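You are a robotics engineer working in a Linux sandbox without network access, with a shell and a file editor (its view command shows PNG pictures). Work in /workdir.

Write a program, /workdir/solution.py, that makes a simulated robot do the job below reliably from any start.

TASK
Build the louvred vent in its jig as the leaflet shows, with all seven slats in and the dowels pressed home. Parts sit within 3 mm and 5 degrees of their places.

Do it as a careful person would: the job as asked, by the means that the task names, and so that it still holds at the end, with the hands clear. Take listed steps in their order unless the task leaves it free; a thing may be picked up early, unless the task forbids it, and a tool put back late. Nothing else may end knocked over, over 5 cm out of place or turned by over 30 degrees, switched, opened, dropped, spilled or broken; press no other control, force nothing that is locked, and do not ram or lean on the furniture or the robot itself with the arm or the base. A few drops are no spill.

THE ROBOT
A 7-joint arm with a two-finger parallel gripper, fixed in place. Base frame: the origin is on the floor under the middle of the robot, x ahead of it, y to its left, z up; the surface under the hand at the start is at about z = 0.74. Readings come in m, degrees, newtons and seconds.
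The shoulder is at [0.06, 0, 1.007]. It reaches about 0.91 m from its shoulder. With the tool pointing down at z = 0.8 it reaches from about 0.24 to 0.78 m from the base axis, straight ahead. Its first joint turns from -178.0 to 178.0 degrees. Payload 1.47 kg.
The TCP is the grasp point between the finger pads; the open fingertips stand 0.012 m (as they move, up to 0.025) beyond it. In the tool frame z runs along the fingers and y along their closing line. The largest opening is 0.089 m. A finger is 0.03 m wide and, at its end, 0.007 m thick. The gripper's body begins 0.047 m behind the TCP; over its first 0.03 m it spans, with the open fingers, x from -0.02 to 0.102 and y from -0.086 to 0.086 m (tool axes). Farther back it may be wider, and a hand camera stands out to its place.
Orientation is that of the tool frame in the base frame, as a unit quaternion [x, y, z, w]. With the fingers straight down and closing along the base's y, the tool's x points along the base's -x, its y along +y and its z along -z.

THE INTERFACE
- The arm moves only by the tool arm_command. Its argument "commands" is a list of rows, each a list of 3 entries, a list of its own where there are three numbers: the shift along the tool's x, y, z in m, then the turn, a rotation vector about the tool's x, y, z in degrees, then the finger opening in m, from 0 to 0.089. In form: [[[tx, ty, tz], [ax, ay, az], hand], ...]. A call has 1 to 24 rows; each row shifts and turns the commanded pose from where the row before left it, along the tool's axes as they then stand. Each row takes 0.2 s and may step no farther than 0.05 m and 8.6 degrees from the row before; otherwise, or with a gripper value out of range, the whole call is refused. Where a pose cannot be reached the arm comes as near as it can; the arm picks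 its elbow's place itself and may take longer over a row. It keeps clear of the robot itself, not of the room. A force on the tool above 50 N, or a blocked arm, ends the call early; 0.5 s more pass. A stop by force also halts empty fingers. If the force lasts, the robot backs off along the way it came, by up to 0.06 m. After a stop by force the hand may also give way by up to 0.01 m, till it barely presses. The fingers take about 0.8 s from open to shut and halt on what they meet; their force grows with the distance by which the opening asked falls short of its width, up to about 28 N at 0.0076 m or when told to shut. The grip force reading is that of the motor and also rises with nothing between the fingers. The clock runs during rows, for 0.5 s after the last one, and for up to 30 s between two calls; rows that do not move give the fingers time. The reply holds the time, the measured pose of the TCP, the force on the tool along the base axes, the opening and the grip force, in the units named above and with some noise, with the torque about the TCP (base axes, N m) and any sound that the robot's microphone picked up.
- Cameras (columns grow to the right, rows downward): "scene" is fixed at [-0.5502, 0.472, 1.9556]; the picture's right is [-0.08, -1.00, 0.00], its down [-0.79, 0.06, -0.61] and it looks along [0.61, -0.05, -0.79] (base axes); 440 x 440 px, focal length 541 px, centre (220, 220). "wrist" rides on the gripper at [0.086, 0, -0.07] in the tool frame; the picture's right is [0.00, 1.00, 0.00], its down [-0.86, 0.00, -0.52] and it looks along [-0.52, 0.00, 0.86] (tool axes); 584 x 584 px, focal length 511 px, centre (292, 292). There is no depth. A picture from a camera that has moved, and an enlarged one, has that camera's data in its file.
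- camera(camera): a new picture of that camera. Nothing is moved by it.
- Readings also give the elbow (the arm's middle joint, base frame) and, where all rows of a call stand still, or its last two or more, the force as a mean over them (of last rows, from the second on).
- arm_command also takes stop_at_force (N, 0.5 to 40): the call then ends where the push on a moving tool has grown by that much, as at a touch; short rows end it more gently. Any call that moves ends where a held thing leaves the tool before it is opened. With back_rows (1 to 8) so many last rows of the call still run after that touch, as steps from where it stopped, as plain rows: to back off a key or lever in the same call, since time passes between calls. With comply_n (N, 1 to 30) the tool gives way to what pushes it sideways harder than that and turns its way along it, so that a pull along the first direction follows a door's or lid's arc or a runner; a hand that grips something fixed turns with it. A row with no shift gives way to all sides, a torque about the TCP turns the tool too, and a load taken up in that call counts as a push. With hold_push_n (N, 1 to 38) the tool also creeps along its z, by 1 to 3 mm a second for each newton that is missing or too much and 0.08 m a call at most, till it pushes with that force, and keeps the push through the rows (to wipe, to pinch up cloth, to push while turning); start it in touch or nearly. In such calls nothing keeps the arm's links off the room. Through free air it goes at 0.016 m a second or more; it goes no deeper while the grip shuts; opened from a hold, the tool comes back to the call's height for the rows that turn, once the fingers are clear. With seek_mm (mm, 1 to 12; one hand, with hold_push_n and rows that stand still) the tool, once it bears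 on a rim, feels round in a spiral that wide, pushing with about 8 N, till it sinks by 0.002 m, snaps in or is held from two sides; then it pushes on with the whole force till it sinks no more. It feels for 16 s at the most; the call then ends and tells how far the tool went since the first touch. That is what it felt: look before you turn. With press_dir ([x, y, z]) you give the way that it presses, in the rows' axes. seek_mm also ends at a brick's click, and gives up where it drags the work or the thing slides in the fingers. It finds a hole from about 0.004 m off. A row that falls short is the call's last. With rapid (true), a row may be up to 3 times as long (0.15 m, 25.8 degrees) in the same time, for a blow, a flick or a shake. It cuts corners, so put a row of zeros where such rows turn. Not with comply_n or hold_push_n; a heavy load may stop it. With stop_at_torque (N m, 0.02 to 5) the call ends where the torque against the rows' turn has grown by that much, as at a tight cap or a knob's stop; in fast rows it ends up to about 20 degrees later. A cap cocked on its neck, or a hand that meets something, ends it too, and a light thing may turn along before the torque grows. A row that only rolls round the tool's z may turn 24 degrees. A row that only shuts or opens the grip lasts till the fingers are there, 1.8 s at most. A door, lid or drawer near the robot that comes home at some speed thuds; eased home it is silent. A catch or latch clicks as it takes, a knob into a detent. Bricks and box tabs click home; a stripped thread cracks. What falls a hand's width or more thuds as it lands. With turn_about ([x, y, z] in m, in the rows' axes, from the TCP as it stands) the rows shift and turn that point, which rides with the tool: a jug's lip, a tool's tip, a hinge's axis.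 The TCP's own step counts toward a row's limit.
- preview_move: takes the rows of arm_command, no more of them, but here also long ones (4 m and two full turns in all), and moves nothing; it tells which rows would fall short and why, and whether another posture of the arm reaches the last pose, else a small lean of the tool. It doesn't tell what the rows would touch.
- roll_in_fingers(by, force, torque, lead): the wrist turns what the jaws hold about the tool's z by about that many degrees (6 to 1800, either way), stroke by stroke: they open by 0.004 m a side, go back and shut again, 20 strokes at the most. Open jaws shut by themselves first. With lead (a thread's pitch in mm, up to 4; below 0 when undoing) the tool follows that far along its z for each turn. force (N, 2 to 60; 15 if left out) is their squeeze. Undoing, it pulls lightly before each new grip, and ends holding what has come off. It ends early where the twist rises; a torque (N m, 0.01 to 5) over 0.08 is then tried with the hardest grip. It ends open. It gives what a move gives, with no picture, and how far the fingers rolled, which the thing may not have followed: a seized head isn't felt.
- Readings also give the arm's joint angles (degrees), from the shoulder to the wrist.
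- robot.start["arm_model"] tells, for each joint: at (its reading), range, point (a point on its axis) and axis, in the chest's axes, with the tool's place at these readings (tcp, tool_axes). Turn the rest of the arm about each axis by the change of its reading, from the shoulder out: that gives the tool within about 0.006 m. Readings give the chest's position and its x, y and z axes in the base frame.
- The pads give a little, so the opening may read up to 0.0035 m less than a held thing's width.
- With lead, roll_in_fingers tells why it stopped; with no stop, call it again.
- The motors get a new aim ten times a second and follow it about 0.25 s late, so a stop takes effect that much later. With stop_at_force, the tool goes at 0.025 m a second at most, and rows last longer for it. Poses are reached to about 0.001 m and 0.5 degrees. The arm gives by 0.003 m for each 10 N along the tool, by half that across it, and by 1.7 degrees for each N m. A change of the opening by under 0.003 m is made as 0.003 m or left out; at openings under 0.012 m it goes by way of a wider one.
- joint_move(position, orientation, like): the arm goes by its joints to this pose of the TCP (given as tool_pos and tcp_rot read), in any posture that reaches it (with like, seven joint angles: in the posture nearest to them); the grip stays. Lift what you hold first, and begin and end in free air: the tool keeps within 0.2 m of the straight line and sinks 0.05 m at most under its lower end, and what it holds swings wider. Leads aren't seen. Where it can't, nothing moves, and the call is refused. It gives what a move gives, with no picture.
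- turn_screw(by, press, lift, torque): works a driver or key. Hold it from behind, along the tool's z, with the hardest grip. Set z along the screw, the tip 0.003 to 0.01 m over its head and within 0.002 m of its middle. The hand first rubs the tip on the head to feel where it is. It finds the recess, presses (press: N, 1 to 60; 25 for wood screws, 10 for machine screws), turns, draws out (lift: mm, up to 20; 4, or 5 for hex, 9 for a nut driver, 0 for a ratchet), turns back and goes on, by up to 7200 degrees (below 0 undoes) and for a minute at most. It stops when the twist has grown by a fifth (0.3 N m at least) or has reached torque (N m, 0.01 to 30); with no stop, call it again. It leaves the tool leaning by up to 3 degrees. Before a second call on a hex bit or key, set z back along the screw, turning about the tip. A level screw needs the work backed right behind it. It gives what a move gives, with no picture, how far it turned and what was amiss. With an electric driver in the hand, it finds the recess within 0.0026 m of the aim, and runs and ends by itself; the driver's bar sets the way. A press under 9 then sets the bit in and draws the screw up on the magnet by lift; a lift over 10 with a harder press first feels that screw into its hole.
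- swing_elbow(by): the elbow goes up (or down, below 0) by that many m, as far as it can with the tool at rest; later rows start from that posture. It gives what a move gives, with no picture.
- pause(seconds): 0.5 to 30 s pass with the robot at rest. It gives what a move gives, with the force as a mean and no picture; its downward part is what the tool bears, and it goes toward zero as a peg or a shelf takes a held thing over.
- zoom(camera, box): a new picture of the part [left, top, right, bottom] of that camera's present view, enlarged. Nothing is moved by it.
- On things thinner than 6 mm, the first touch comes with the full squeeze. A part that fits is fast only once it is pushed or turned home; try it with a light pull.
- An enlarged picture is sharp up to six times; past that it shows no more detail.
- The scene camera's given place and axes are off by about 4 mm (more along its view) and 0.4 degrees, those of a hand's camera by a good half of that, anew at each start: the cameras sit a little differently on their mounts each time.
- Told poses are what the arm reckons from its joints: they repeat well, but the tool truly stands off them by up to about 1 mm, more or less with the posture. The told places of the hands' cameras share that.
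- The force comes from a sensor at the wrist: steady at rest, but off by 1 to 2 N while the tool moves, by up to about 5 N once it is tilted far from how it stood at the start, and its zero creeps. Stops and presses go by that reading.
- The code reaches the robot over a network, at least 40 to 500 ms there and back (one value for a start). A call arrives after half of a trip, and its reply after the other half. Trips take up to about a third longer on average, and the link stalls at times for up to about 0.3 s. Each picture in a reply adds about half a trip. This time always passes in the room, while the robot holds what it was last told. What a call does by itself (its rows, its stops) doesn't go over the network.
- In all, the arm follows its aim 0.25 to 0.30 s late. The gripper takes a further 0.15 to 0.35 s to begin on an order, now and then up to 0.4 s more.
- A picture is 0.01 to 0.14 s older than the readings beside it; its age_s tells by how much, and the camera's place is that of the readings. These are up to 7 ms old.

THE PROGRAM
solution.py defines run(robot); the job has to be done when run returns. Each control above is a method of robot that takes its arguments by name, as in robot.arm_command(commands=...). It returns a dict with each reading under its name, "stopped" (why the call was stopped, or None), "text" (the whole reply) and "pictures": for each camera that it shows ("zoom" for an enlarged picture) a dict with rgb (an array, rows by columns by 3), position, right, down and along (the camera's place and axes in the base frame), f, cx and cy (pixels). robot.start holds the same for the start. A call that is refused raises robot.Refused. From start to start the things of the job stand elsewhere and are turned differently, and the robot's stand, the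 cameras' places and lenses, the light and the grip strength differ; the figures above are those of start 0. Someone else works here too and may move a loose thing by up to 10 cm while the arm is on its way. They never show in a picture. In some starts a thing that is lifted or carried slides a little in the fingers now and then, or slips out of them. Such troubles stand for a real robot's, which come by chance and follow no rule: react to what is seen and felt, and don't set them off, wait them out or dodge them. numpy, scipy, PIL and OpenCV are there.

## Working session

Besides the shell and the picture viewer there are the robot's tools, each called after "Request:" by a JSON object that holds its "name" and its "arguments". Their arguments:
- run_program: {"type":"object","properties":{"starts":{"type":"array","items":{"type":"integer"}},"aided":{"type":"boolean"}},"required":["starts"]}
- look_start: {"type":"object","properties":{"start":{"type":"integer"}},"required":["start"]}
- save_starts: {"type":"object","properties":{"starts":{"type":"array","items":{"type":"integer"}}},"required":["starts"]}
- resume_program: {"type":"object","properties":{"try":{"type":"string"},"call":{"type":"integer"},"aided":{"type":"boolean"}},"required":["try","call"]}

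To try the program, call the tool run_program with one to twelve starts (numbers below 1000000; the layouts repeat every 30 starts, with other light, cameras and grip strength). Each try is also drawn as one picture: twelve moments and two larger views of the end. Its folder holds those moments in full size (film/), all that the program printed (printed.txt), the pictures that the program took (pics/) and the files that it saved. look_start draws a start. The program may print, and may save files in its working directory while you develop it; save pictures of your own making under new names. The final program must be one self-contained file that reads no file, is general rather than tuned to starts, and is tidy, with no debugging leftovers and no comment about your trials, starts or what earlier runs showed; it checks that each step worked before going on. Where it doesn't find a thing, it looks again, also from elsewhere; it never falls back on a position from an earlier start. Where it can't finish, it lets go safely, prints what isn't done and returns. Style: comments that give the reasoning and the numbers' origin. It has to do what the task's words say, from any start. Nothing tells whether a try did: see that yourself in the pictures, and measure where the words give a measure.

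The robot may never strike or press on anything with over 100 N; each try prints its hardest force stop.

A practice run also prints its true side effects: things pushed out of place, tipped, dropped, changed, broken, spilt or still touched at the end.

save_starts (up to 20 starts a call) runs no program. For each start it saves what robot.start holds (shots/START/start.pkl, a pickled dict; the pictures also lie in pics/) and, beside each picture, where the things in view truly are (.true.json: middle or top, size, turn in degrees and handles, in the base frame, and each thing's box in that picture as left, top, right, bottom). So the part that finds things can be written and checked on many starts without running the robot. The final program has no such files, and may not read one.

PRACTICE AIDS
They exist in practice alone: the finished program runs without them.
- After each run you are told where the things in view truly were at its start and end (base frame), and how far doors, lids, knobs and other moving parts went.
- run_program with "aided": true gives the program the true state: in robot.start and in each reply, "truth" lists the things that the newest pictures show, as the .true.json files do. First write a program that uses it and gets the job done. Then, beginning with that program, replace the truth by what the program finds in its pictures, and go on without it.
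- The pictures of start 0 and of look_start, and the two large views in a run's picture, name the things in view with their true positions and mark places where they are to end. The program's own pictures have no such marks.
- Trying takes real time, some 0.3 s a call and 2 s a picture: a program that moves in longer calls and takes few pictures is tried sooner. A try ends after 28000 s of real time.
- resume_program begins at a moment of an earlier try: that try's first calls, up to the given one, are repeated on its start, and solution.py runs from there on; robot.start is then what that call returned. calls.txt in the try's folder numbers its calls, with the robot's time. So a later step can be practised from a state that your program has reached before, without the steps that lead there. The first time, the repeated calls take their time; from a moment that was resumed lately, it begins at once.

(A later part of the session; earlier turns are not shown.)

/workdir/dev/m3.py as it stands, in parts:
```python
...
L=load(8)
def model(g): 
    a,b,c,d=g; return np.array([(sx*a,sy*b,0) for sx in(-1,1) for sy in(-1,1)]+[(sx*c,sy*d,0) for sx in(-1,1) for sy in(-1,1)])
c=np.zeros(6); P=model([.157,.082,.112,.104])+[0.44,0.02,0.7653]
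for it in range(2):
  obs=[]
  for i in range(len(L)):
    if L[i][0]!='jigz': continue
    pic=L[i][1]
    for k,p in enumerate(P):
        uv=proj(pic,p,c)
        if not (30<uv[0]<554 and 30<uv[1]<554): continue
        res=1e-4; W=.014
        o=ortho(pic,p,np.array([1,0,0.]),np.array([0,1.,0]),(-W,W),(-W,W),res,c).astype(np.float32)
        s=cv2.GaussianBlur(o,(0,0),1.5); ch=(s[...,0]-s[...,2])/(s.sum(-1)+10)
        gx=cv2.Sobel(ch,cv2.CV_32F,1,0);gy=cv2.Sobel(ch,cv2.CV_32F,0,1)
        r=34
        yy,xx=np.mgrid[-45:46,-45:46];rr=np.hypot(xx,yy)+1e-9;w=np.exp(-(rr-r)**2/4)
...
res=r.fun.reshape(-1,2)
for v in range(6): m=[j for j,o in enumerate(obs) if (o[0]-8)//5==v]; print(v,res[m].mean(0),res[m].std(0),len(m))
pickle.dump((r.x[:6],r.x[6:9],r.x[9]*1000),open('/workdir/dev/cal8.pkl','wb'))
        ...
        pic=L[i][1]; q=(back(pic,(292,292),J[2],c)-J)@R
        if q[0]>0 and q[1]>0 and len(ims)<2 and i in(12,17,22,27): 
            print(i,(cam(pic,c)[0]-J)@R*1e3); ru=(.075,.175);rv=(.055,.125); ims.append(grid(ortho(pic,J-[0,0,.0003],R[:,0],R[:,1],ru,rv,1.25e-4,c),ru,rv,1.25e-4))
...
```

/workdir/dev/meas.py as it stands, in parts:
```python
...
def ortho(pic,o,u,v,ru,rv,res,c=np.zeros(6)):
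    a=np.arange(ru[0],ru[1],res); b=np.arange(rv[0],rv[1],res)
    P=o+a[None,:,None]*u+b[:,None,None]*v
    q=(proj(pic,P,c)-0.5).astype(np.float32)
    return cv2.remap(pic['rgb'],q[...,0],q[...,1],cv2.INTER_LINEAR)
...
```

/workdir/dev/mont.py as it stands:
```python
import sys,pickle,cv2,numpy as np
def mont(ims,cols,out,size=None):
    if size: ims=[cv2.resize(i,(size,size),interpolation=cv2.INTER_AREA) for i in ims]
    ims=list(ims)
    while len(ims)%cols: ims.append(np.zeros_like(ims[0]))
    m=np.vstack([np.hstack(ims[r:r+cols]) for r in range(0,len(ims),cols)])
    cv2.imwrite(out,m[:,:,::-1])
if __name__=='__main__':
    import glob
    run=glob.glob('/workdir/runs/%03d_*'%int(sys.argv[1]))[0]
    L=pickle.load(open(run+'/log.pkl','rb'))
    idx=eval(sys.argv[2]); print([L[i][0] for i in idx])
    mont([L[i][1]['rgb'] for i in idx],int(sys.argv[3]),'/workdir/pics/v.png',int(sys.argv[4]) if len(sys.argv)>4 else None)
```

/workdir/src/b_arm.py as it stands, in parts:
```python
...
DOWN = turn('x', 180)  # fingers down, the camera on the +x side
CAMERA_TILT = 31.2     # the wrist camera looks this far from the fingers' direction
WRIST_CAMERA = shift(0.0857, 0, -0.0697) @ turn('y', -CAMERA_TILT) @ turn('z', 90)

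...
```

View /workdir/pics/v.png

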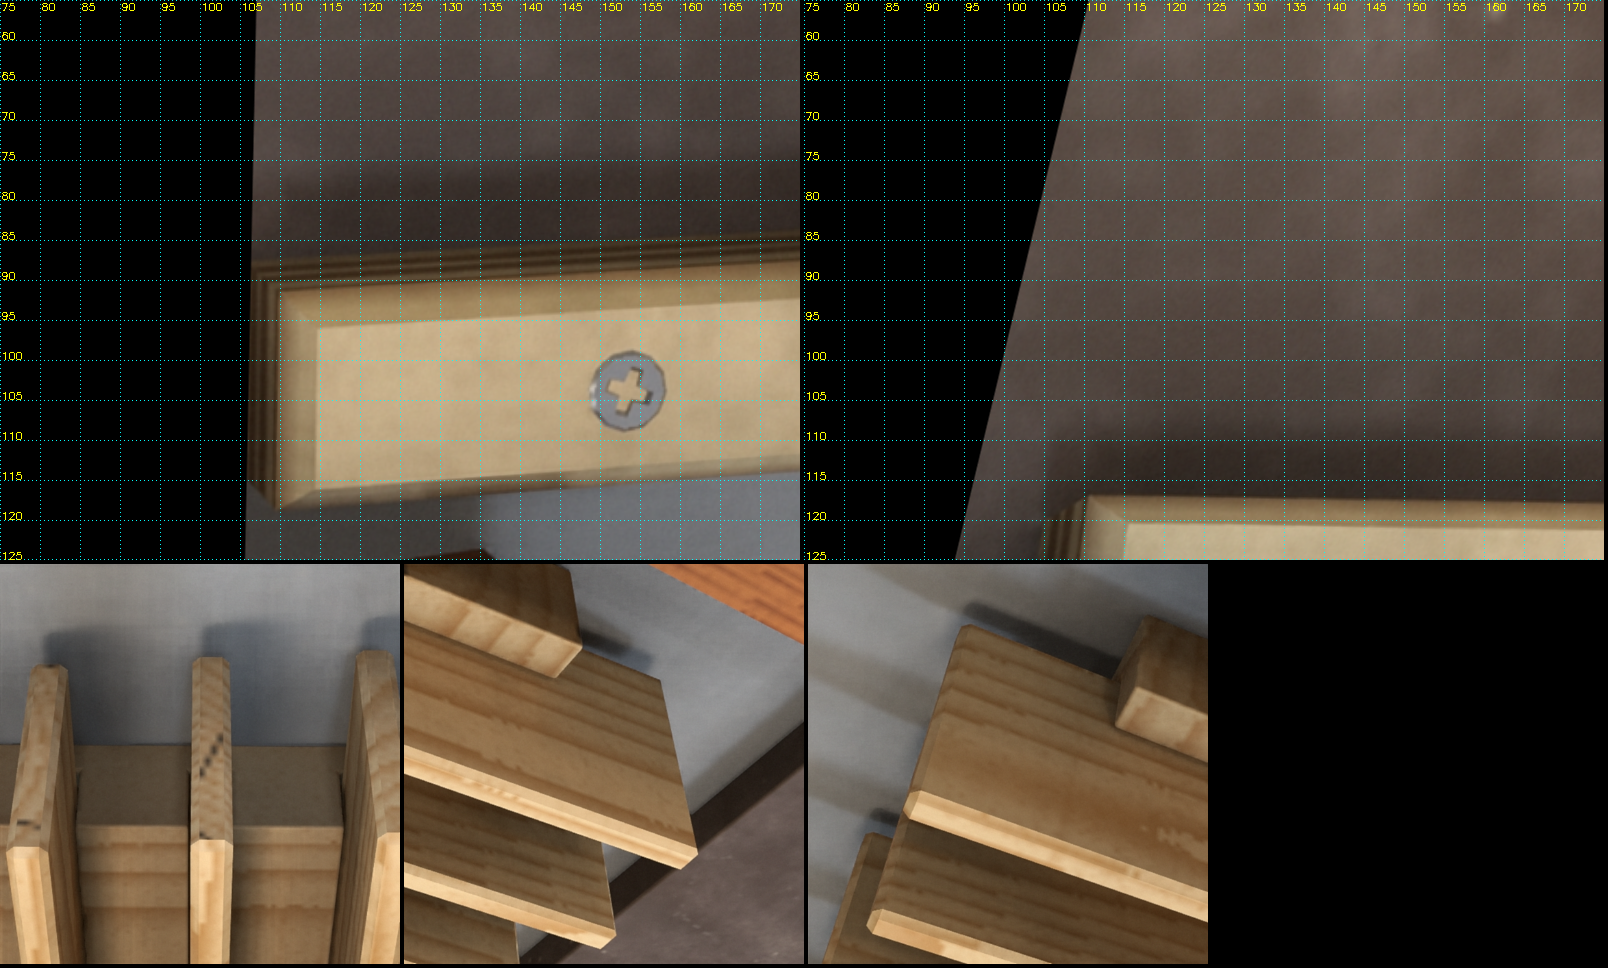

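```bash
cd /workdir; python3 - <<'E'
s=open('dev/m3.py').read()
s=s.replace("for it in range(2):","""pic=L[8][1]; res=4e-4
o=ortho(pic,np.array([.44,.02,.7653]),np.array([1,0,0.]),np.array([0,1.,0]),(-.2,.2),(-.15,.15),res).astype(np.float32)
s=cv2.GaussianBlur(o,(0,0),1); ch=(s[...,0]-s[...,2])/(s.sum(-1)+10)
yy,xx=np.mgrid[-16:17,-16:17];rr=np.hypot(xx,yy); K=((rr>10)&(rr<15))/((rr>10)&(rr<15)).sum()-(rr<8)/(rr<8).sum()
sc=cv2.dilate(cv2.filter2D(ch,-1,K.astype(np.float32)),np.ones((5,5))); m=model([.157,.082,.112,.104])
best=max((sum(sc[int((p[1]+dy+.15)/res),int((p[0]+dx+.2)/res)] for p in m),dx,dy) for dx in np.arange(-.03,.03,.001) for dy in np.arange(-.03,.03,.001)); print(best)
P=m+[.44+best[1],.02+best[2],.7653]
for it in range(2):""").replace("(o[0]-8)//5==v","sum(l[0]=='jig' for l in L[:o[0]])-1==v").replace(" and i in(12,17,22,27)","")
open('dev/m3.py','w').write(s)
E
python3 dev/m3.py
```

```text
(np.float32(0.27604234), np.float64(-0.016999999999999987), np.float64(0.004000000000000031))
[-0.6935 -2.5521 -1.1079] [ 0.053  -0.0197  0.0122] [437.4531  19.3    764.1843   3.619  157.      82.     109.3768 103.3959]
[-0.865  -4.3953 -1.8019] [ 0.0907 -0.0272  0.0229] [438.1593  19.8237 764.6006   3.217  157.      82.     110.1114 103.8788]
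0 [0. 0.] [0. 0.] 1
1 [nan nan] [nan nan] 0
2 [nan nan] [nan nan] 0
3 [nan nan] [nan nan] 0
4 [nan nan] [nan nan] 0
5 [nan nan] [nan nan] 0
12 [  5.9668   0.5187 319.6145]
17 [  8.9579 143.9439 286.4807]
[(38, 'send'), (39, 'sendz'), (40, 'sface'), (41, 'sfacez'), (42, 'sfacez'), (43, 'ctop'), (44, 'ctopz'), (45, 'ctop'), (46, 'ctopz')]/workdir/dev/m3.py:38: RuntimeWarning: Mean of empty slice.
  for v in range(6): m=[j for j,o in enumerate(obs) if sum(l[0]=='jig' for l in L[:o[0]])-1==v]; print(v,res[m].mean(0),res[m].std(0),len(m))
numpy/_core/_methods.py:136: RuntimeWarning: invalid value encountered in divide
  ret = um.true_divide(
numpy/_core/_methods.py:222: RuntimeWarning: Degrees of freedom <= 0 for slice
  ret = _var(a, axis=axis, dtype=dtype, out=out, ddof=ddof,
numpy/_core/_methods.py:180: RuntimeWarning: invalid value encountered in divide
  arrmean = um.true_divide(arrmean, div, out=arrmean,
numpy/_core/_methods.py:211: RuntimeWarning: invalid value encountered in divide
  ret = um.true_divide(
```

View /workdir/pics/v.png

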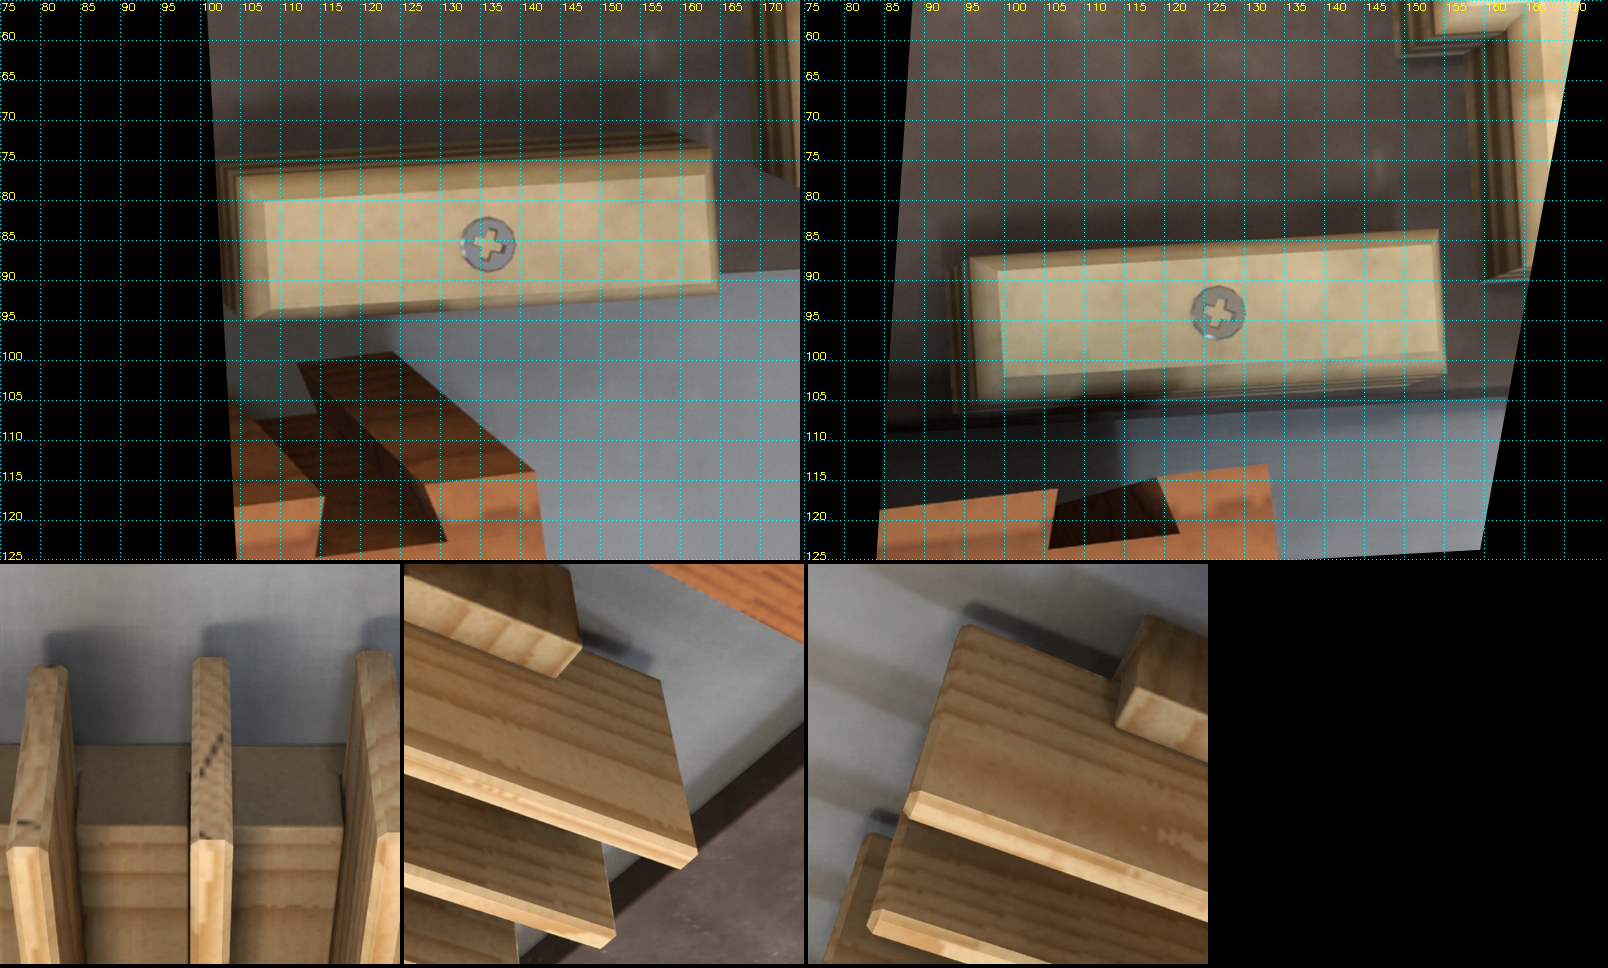

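```bash
cd /workdir; sed -i 's/CAMERA_TILT = 31.2 /CAMERA_TILT = 31.15/; s/shift(0.0857, 0, -0.0697)/shift(0.0856, 0, -0.0696)/' src/b_arm.py
python3 - <<'E'
s=open('dev/m3.py').read()
a=s.index("pic=L[8][1]"); b=s.index("for it in range(2):")
s=s[:a]+"""PV={}
for i in range(len(L)):
  if L[i][0]!='jig': continue
  pic=L[i][1]; res=4e-4
  o=ortho(pic,np.array([.44,.02,.7653]),np.array([1,0,0.]),np.array([0,1.,0]),(-.21,.21),(-.16,.16),res).astype(np.float32)
  s=cv2.GaussianBlur(o,(0,0),1); ch=(s[...,0]-s[...,2])/(s.sum(-1)+10)
  yy,xx=np.mgrid[-16:17,-16:17];rr=np.hypot(xx,yy); K=((rr>10)&(rr<15))/((rr>10)&(rr<15)).sum()-(rr<8)/(rr<8).sum()
  sc=cv2.dilate(cv2.filter2D(ch,-1,K.astype(np.float32)),np.ones((7,7))); m=model([.157,.082,.112,.104])
  best=max((sum(sc[int((p[1]+dy+.16)/res),int((p[0]+dx+.21)/res)] for p in m),dx,dy) for dx in np.arange(-.04,.04,.001) for dy in np.arange(-.04,.04,.001)); print(np.array(best))
  for j in range(i,i+5): PV[j]=m+[.44+best[1],.02+best[2],.7653]
"""+s[b:].replace("enumerate(P):","enumerate(P if it else PV[i]):")
open('dev/m3.py','w').write(s)
E
python3 dev/m3.py 2>&1 | head -20; python3 dev/mont.py 8 '[0,2,4,6,8,13,18,23]' 4 400
```

```text
/workdir/dev/m3.py:41: RuntimeWarning: Mean of empty slice.
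  for v in range(6): m=[j for j,o in enumerate(obs) if sum(l[0]=='jig' for l in L[:o[0]])-1==v]; print(v,res[m].mean(0),res[m].std(0),len(m))
numpy/_core/_methods.py:136: RuntimeWarning: invalid value encountered in divide
  ret = um.true_divide(
numpy/_core/_methods.py:222: RuntimeWarning: Degrees of freedom <= 0 for slice
  ret = _var(a, axis=axis, dtype=dtype, out=out, ddof=ddof,
numpy/_core/_methods.py:180: RuntimeWarning: invalid value encountered in divide
  arrmean = um.true_divide(arrmean, div, out=arrmean,
numpy/_core/_methods.py:211: RuntimeWarning: invalid value encountered in divide
  ret = um.true_divide(
[ 0.2977 -0.017   0.004 ]
[ 0.3037 -0.04    0.032 ]
[ 0.2625 -0.001  -0.003 ]
[ 0.3133 -0.008   0.003 ]
[ 0.2067 -0.024   0.01  ]
[0.2968 0.005  0.007 ]
[-3.4427  3.9325  0.411 ] [ 0.1139  0.2085 -0.0693] [430.8116  26.1854 748.1399  -0.3965 157.      82.     106.5655 110.3261]
[-2.5042  3.879  -0.1777] [ 0.2094  0.2528 -0.0542] [438.204   20.8369 748.5131   4.9025 157.      82.     110.2345 104.8765]
0 [0. 0.] [0. 0.] 1
1 [nan nan] [nan nan] 0
['survey', 'survey', 'survey', 'survey', 'jig', 'jig', 'jig', 'jig']
```

View /workdir/pics/v.png

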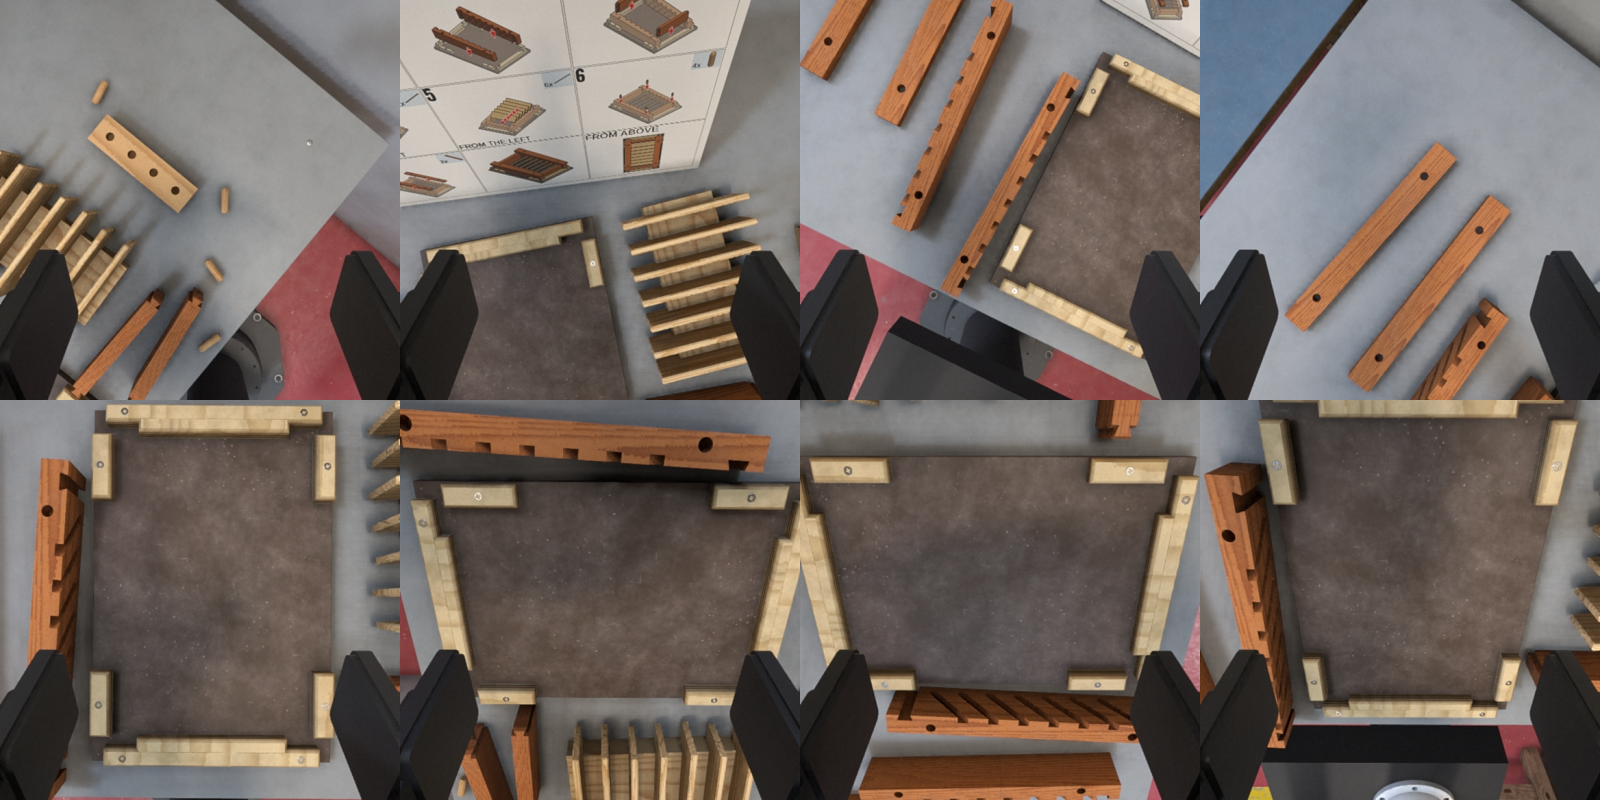

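```bash
cd /workdir; ls; ls dev src runs; cat src/a_head.py
```

```text
dev
pics
runs
shots
solution.py
src
start0
dev:
cal5.pkl
cal8.pkl
jigs.pkl
jigs.py
kin.py
m2.py
m3.py
meas.py
mont.py
x1.py
xbase.py

runs:
002_start1
003_start1
004_start2
005_start2
006_start12
007_start12
008_start12

src:
a_head.py
b_arm.py
"""Build the louvred vent: two jambs, two end rails, seven slats, four dowels, two cover strips.

Poses are 4 x 4 matrices in the base frame, lengths are metres and angles degrees.
The jig's frame has its origin in the middle of the plate's top, x along the jambs and away
from the robot, y to the left and z up.
"""
import itertools
import re

import cv2
import numpy as np
from scipy.spatial.transform import Rotation

MM = 0.001


class Trouble(Exception):
    """A step did not work; the caller may look again and retry."""


# ---------------------------------------------------------------------------- poses

def pose(rot=None, pos=(0, 0, 0)):
    T = np.eye(4)
    if rot is not None:
        T[:3, :3] = rot
    T[:3, 3] = pos
    return T


def shift(x=0.0, y=0.0, z=0.0):
    return pose(pos=(x, y, z))


def turn(axis, degrees):
    return pose(Rotation.from_euler(axis, degrees, degrees=True).as_matrix())


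def nudge(v):
    """A pose from a shift (m) and a rotation vector (rad)."""
    return pose(Rotation.from_rotvec(v[3:]).as_matrix(), v[:3])


def inv(T):
    return pose(T[:3, :3].T, -T[:3, :3].T @ T[:3, 3])


def apply(T, points):
    return np.asarray(points) @ T[:3, :3].T + T[:3, 3]


def rotvec(T):
    return Rotation.from_matrix(T[:3, :3]).as_rotvec()


def apart(A, B):
    """Distance and angle between two poses."""
    D = inv(A) @ B
    return np.linalg.norm(D[:3, 3]), np.degrees(np.linalg.norm(rotvec(D)))


def between(A, B, s):
    """The pose a fraction s of the way from A to B."""
    rot = A[:3, :3] @ Rotation.from_rotvec(s * rotvec(inv(A) @ B)).as_matrix()
    return pose(rot, A[:3, 3] + s * (B[:3, 3] - A[:3, 3]))


def flat(x, y, z, heading):
    return shift(x, y, z) @ turn('z', heading)


def heading(v):
    return np.degrees(np.arctan2(v[1], v[0]))


def wrap(degrees):
    return (degrees + 180) % 360 - 180


def raised(T, by):
    return shift(z=by) @ T


def box(x, y, z):
    """A box from its three spans, as (pose, half sizes)."""
    spans = np.array([x, y, z], float)
    return pose(pos=spans.mean(1)), np.abs(spans[:, 1] - spans[:, 0]) / 2


def placed(T, boxes):
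    return [(T @ B, half) for B, half in boxes]


CORNERS = np.array(list(itertools.product((-1, 1), repeat=3)), float)


def box_outline(boxes, spacing):
    """Points along the twelve edges of each box."""
    points = []
    for B, half in boxes:
        for axis in range(3):
            along = np.linspace(-1, 1, 2 + int(2 * half[axis] / spacing))
            for corner in CORNERS[CORNERS[:, axis] > 0]:
                line = np.tile(corner, (len(along), 1))
                line[:, axis] = along
                points.append(apply(B, line * half))
    return np.vstack(points)


def gap(points, boxes):
    """Least distance from the points to the boxes, below zero inside one."""
    middle = points.mean(0)
    reach = np.linalg.norm(points - middle, axis=1).max()
    least = 0.05
    for B, half in boxes:
        if np.linalg.norm(np.maximum(np.abs((middle - B[:3, 3]) @ B[:3, :3]) - half, 0)) - reach > max(least, 0):
            continue
        out = np.abs((points - B[:3, 3]) @ B[:3, :3]) - half
        least = min(least, (np.linalg.norm(np.maximum(out, 0), axis=1) + np.minimum(out.max(1), 0)).min())
    return least


def hidden(eye, points, boxes):
    """Which points have a box between them and the eye."""
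    blocked = np.zeros(len(points), bool)
    for B, half in boxes:
        origin = (eye - B[:3, 3]) @ B[:3, :3]
        rays = (points - eye) @ B[:3, :3]
        rays[np.abs(rays) < 1e-9] = 1e-9
        a, b = (-half - origin) / rays, (half - origin) / rays
        enter, leave = np.minimum(a, b).max(1), np.maximum(a, b).min(1)
        blocked |= (enter < leave) & (leave > 0) & (enter < 1)
    return blocked
```

```bash
cd /workdir; cat src/b_arm.py; cat dev/x1.py; cat dev/meas.py
```

```text
# ---------------------------------------------------------------------------- the hand and the arm

OPEN = 0.089
DOWN = turn('x', 180)  # fingers down, the camera on the +x side
CAMERA_TILT = 31.15    # the wrist camera looks this far from the fingers' direction
WRIST_CAMERA = shift(0.0856, 0, -0.0696) @ turn('y', -CAMERA_TILT) @ turn('z', 90)


def tip(opening):
    """How far the fingertips stand beyond the TCP; the linkage swings them along an arc."""
    return np.interp(opening, [0, 0.02, 0.045, 0.07, OPEN], [0.0244, 0.0252, 0.0236, 0.0185, 0.0124])


def finger_boxes(opening):
    """Pads, their backing and the linkage in the tool frame, as measured on the hand's outline."""
    t, w = tip(opening), opening / 2
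    elbow_y = np.interp(opening, [0, 0.02, 0.045, OPEN], [0.051, 0.061, 0.071, 0.086])
    elbow_z = np.interp(opening, [0, 0.02, 0.045, OPEN], [-0.036, -0.041, -0.049, -0.066])
    boxes = []
    for side in (-1, 1):
        boxes += [box((-0.016, 0.016), (side * w, side * (w + 0.007)), (t - 0.040, t)),
                  box((-0.008, 0.008), (side * (w + 0.007), side * (w + 0.0135)), (t - 0.050, t - 0.008)),
                  box((-0.014, 0.014), (side * (w + 0.004), side * (w + 0.016)), (t - 0.066, t - 0.038))]
        a, b = np.array([0, side * (w + 0.014), t - 0.047]), np.array([0, side * elbow_y, elbow_z])
        slope = np.degrees(np.arctan2(b[2] - a[2], b[1] - a[1]))
        boxes.append((shift(*(a + b) / 2) @ turn('x', slope) @ shift(z=-side * 0.006),
                      np.array([0.007, np.linalg.norm(b - a) / 2, 0.007])))
    return boxes


BODY_BOXES = [box((-0.028, 0.028), (-0.052, 0.052), (-0.080, -0.047)),
              box((-0.036, 0.036), (-0.052, 0.052), (-0.150, -0.080)),
              box((-0.058, -0.034), (-0.017, 0.017), (-0.120, -0.080)),   # the cable's plug
              box((0.071, 0.108), (-0.014, 0.014), (-0.100, -0.063)),     # the camera
              box((-0.045, 0.045), (-0.045, 0.045), (-0.290, -0.150))]    # the last wrist link
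BODY_POINTS = box_outline(BODY_BOXES, 0.008)


def hand_points(opening):
    return np.vstack([box_outline(finger_boxes(opening), 0.004), BODY_POINTS])


class Kinematics:
    """The arm's model from robot.start, used to choose poses that it reaches in an easy posture."""

    def __init__(self, start):
        model, chest = start['arm_model'], np.array(start['chest position'])
        self.zero = np.array(model['at'])
        self.low, self.high = np.array(model['range']).T + [[5], [-5]]
        self.points = np.array(model['point']) + chest
        self.axes = np.array(model['axis']) / np.linalg.norm(model['axis'], axis=1)[:, None]
        self.tool = pose(Rotation.from_matrix(np.array(model['tool_axes']).T).as_matrix(), model['tcp'] + chest)
        self.shoulder = self.points[1]

    def forward(self, q):
        """The tool's pose, and a point on and the direction of each joint's axis."""
        turns = Rotation.from_rotvec(self.axes * np.radians(q - self.zero)[:, None]).as_matrix()
        R, t = np.eye(3), np.zeros(3)
        points, axes = np.empty((7, 3)), np.empty((7, 3))
        for i in range(7):
            points[i], axes[i] = R @ self.points[i] + t, R @ self.axes[i]
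            R = R @ turns[i]
            t = points[i] - R @ self.points[i]
        return pose(R, t) @ self.tool, points, axes

    def bearing(self, point):
        return heading(point - self.shoulder)

    def radius(self, point):
        return np.linalg.norm((point - self.shoulder)[:2])

    def solve_from(self, T, q):
        """Damped Newton steps with joint 3 held, since it only swings the elbow."""
        q, free = np.array(q, float), [0, 1, 3, 4, 5, 6]
        for _ in range(30):
            now, points, axes = self.forward(q)
            error = np.r_[T[:3, 3] - now[:3, 3], 0.3 * rotvec(T @ inv(now))]
            if np.linalg.norm(error) < 0.3 * MM:
                return q
            J = np.vstack([np.cross(axes, now[:3, 3] - points).T, 0.3 * axes.T])[:, free]
            step = np.degrees(np.linalg.solve(J.T @ J + 2e-4 * np.eye(6), J.T @ error))
            q[free] += step * min(1, 25 / np.abs(step).max())
            q = np.clip(q, self.low, self.high)
        return None

    def solve(self, T):
        """Joint angles with the elbow up that reach T, or None."""
        behind = apply(T, (0, 0, -0.247))  # where the last joint's axis passes the wrist
        if not 0.17 < np.linalg.norm(behind - self.shoulder) < 0.72 or self.radius(behind) < 0.13:
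            return None
        bearing = self.bearing(behind)
        roll = wrap(bearing - heading(T[:3, 1]) - 90)
        for swing in (0, 25, -25):
            for q7 in (roll, -np.sign(roll) * 165)[:1 + (abs(roll) > 140)]:
                q = self.solve_from(T, [bearing - swing, 0, swing, 110, 0, 70, q7])
                if q is not None and 14 < q[3] < 168 and q[5] > 8 and abs(q[4]) < 120:
                    return q
        return None

    def link_points(self, q):
        """The centre line of the forearm and wrist; these links are about 0.05 m in radius."""
        points = self.forward(q)[1]
        return np.vstack([np.linspace(points[3], points[4], 8), np.linspace(points[4], points[6], 4)])


class Arm:
    """Sends rows. They are relative to the commanded pose, so that pose is kept here as `aim`."""

    def __init__(self, robot):
        self.robot = robot
        self.reply = robot.start
        self.kinematics = Kinematics(robot.start)
        self.aim = self.measured
        self.aim_is_exact = False
        self.opening = OPEN

    @property
    def measured(self):
        return pose(Rotation.from_quat(self.reply['tcp_rot']).as_matrix(), self.reply['tool_pos'])

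    @property
    def joints(self):
        return np.array(self.reply['joint angles'])

    def follow(self, poses, step=0.03, degrees=7.0, rest=0, **options):
        """Go through the poses in straight lines; returns the reason of a stop, or None."""
        path = [self.aim]
        for T in poses:
            start = path[-1]
            distance, angle = apart(start, T)
            count = int(max(1, np.ceil(distance / step - 1e-6), np.ceil(angle / degrees - 1e-6)))
            path += [between(start, T, (i + 1) / count) for i in range(count)]
        path += [path[-1]] * rest
        for first in range(0, len(path) - 1, 24):
            part = path[first:first + 25]
            steps = [inv(A) @ B for A, B in zip(part, part[1:])]
            rows = [[D[:3, 3].tolist(), np.degrees(rotvec(D)).tolist(), float(self.opening)] for D in steps]
            self.reply = self.robot.arm_command(commands=rows, **options)
            self.aim = part[-1]
            if self.reply['stopped']:
                self.aim = self.stopped_at(part)
                self.aim_is_exact = False
                return self.reply['stopped']
        return None

    def stopped_at(self, path):
        """After a stop at a touch the commanded pose lies on the row's line, abreast of the tool."""
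        row = re.search(r'row (\d+)', self.reply['stopped'])
        if not row or "row's line" not in self.reply['stopped']:
            return self.measured
        A, B = path[int(row.group(1)) - 1], path[int(row.group(1))]
        line = B[:3, 3] - A[:3, 3]
        if np.linalg.norm(line) < 1e-6:
            return B
        along = (self.measured[:3, 3] - A[:3, 3]) @ line / (line @ line)
        return pose(B[:3, :3], A[:3, 3] + along * line)

    def move(self, *poses, **options):
        """A move through free air, which has to arrive."""
        stopped = self.follow(poses, **options)
        if stopped:
            raise Trouble('a move was stopped: ' + stopped)
        distance, angle = apart(self.measured, self.aim)
        if distance > 4 * MM or angle > 2:
            self.aim, self.aim_is_exact = self.measured, False
            raise Trouble('a pose was not reached')

    def set_fingers(self, opening):
        self.opening = opening
        self.follow([self.aim], rest=2)
        return self.reply['width']

    def take_posture(self, q):
        """In free air: take the planned posture, which also makes `aim` exact again."""
        if self.aim_is_exact and np.abs(self.joints - q).max() < 12:
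            return
        try:
            self.reply = self.robot.joint_move(position=self.aim[:3, 3].tolist(), like=q.tolist(),
                                               orientation=Rotation.from_matrix(self.aim[:3, :3]).as_quat().tolist())
        except self.robot.Refused:
            return
        self.aim_is_exact = not self.reply['stopped']
        if self.reply['stopped']:
            self.aim = self.measured
            raise Trouble('a change of posture was stopped')

import pickle
JIGS=%s
def run(robot):
    arm=Arm(robot); K=arm.kinematics; log=[]
    sc=robot.start['pictures']['scene']
    key=min(JIGS,key=lambda k:np.linalg.norm(np.array(k)-sc['position'])); x,y,a=JIGS[key]; J=flat(x,y,.752,a)
    def snap(tag,box=None):
        r=robot.camera(camera='wrist') if box is None else robot.zoom(camera='wrist',box=box)
        pic=r['pictures']['wrist' if box is None else 'zoom']; log.append((tag,pic,r.get('truth'))); return pic
    def at(tag,pts,hw):
        pic=snap(tag)
        for q in pts:
            d=np.array(q)-pic['position']; z=d@pic['along']
            u=pic['cx']+pic['f']*(d@pic['right'])/z; v=pic['cy']+pic['f']*(d@pic['down'])/z
            if not(0<u<584 and 0<v<584): continue
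            u=min(max(u,hw),584-hw); v=min(max(v,hw),584-hw)
            snap(tag+'z',[int(u-hw),int(v-hw),int(u-hw)+2*hw,int(v-hw)+2*hw])
    def travel(T):
        qa=K.solve_from(arm.aim,arm.joints); qb=K.solve(T)
        if qb is None: print('no ik'); return False
        n=int(abs(qb-qa).max()/6)+1
        arm.move(*[K.forward(qa+(qb-qa)*(i+1)/n)[0] for i in range(n-1)],T,step=.045,degrees=8.4,rest=1)
        d=arm.joints-qb; arm.take_posture(qb); print(np.round(qb),np.round(d),np.round(arm.joints-qb),arm.reply['time_s']); return True
    def view(t,psi,al,d): return shift(*t)@turn('z',psi)@DOWN@turn('y',al)@turn('z',90)@shift(z=-d)@inv(WRIST_CAMERA)
    for X,Y in[(-.05,-.42),(.2,-.42),(.2,-.14),(-.05,-.14),(-.05,.14),(.2,.14),(.2,.42),(-.05,.42)]:
        t=apply(J,(X,Y,0))
        for al in(0,10,-10,20,-20,30,-31,40):
            T=view(t,K.bearing(t),al,.45/np.cos(np.radians(al)))
            q=K.solve(T)
            if q is not None and q[3]>35: break
        print(X,Y,al); travel(T); snap('survey')
    if key==list(JIGS)[12]:
        cs=[apply(J,(a,b,.013)) for a in(-0.135,0.135) for b in (-0.09,0.09)]
        for psi,al,d in[(0,0,.33),(90,-25,.33),(-90,-25,.33),(0,-31,.33),(130,-10,.3),(-130,-10,.3)]:
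            if travel(view(J[:3,3],a+psi,al,d)): at('jig',cs,73)
        s=np.array([.51,-.22,.798]); u=turn('z',-87)[:3,0]
        travel(view(s-u*.07,3,0,.22)); at('stop',[s-u*.07],49)
        travel(view(s-u*.07-[0,0,.025],93,-45,.25)); at('send',[s-u*.0765-[0,0,.025]],73)
        s=np.array([.418,-.224,.773])
        travel(view(s,-150,-45,.27)); at('sface',[s-u*.06,s+u*.06],73)
        c=np.array([.564,.335,.754]); u=turn('z',179)[:3,0]
        for k in(.12,-.12): travel(view(c+u*k,20,0,.24)); at('ctop',[c+u*k],73)
        travel(view(J[:3,3],-90,-25,.3))
        for beta in(0,20,30,40,50):
          for side in(-90,90):
            for k in(0,1,2,3):
                S=J@shift(-.114+.031*k,0,.046)@turn('y',-45)@turn('z',side)@DOWN@shift(z=-.045)@turn('y',beta)@shift(z=-.024)
                D=inv(arm.aim)@S
                r=robot.preview_move(commands=[[D[:3,3].tolist(),np.degrees(rotvec(D)).tolist(),.089]])
                q=K.solve(S); print(beta,side,k,None if q is None else np.round(q),r['text'][:230])
    pickle.dump(log,open('log.pkl','wb'))
import pickle,cv2,numpy as np,glob
from scipy.spatial.transform import Rotation as Ro
from scipy.optimize import least_squares
np.set_printoptions(precision=4,suppress=True,linewidth=200)
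def load(n): return pickle.load(open(glob.glob('/workdir/runs/%03d_*'%n)[0]+'/log.pkl','rb'))
def cam(pic,c=np.zeros(6)):
    R=np.array([pic['right'],pic['down'],pic['along']]).T; R=Ro.from_matrix(R).as_matrix()
    return np.array(pic['position'])+R@c[:3], R@Ro.from_rotvec(c[3:]).as_matrix()
def proj(pic,P,c=np.zeros(6)):
    p,R=cam(pic,c); d=(P-p)@R
    return np.stack([pic['cx']+pic['f']*d[...,0]/d[...,2],pic['cy']+pic['f']*d[...,1]/d[...,2]],-1)
def back(pic,uv,z,c=np.zeros(6)):
    p,R=cam(pic,c); d=R@np.array([(uv[0]-pic['cx'])/pic['f'],(uv[1]-pic['cy'])/pic['f'],1]); return p+d*(z-p[2])/d[2]
def ortho(pic,o,u,v,ru,rv,res,c=np.zeros(6)):
    a=np.arange(ru[0],ru[1],res); b=np.arange(rv[0],rv[1],res)
    P=o+a[None,:,None]*u+b[:,None,None]*v
    q=(proj(pic,P,c)-0.5).astype(np.float32)
    return cv2.remap(pic['rgb'],q[...,0],q[...,1],cv2.INTER_LINEAR)
def rz(d): return Ro.from_euler('z',d,degrees=True).as_matrix()
def grid(im,ru,rv,res,step=0.005,gain=1.0):
    im=np.clip(im*gain,0,255).astype(np.uint8).copy()
    for a in np.arange(np.ceil(ru[0]/step)*step,ru[1],step):
        x=int(round((a-ru[0])/res)); im[::4,min(x,im.shape[1]-1)]=(0,255,255); cv2.putText(im,'%d'%round(a*1e3),(x+1,10),0,.35,(255,255,0))
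    for b in np.arange(np.ceil(rv[0]/step)*step,rv[1],step):
        y=int(round((b-rv[0])/res)); im[min(y,im.shape[0]-1),::4]=(0,255,255); cv2.putText(im,'%d'%round(b*1e3),(1,y-1),0,.35,(255,255,0))
    return im
def hcat(ims):
    h=max(i.shape[0] for i in ims); return np.hstack([np.pad(i,((0,h-i.shape[0]),(0,4),(0,0))) for i in ims])
def vcat(ims):
    w=max(i.shape[1] for i in ims); return np.vstack([np.pad(i,((0,4),(0,w-i.shape[1]),(0,0))) for i in ims])
def show(im,f='v'): cv2.imwrite('/workdir/pics/%s.png'%f,im[:,:,::-1])
```

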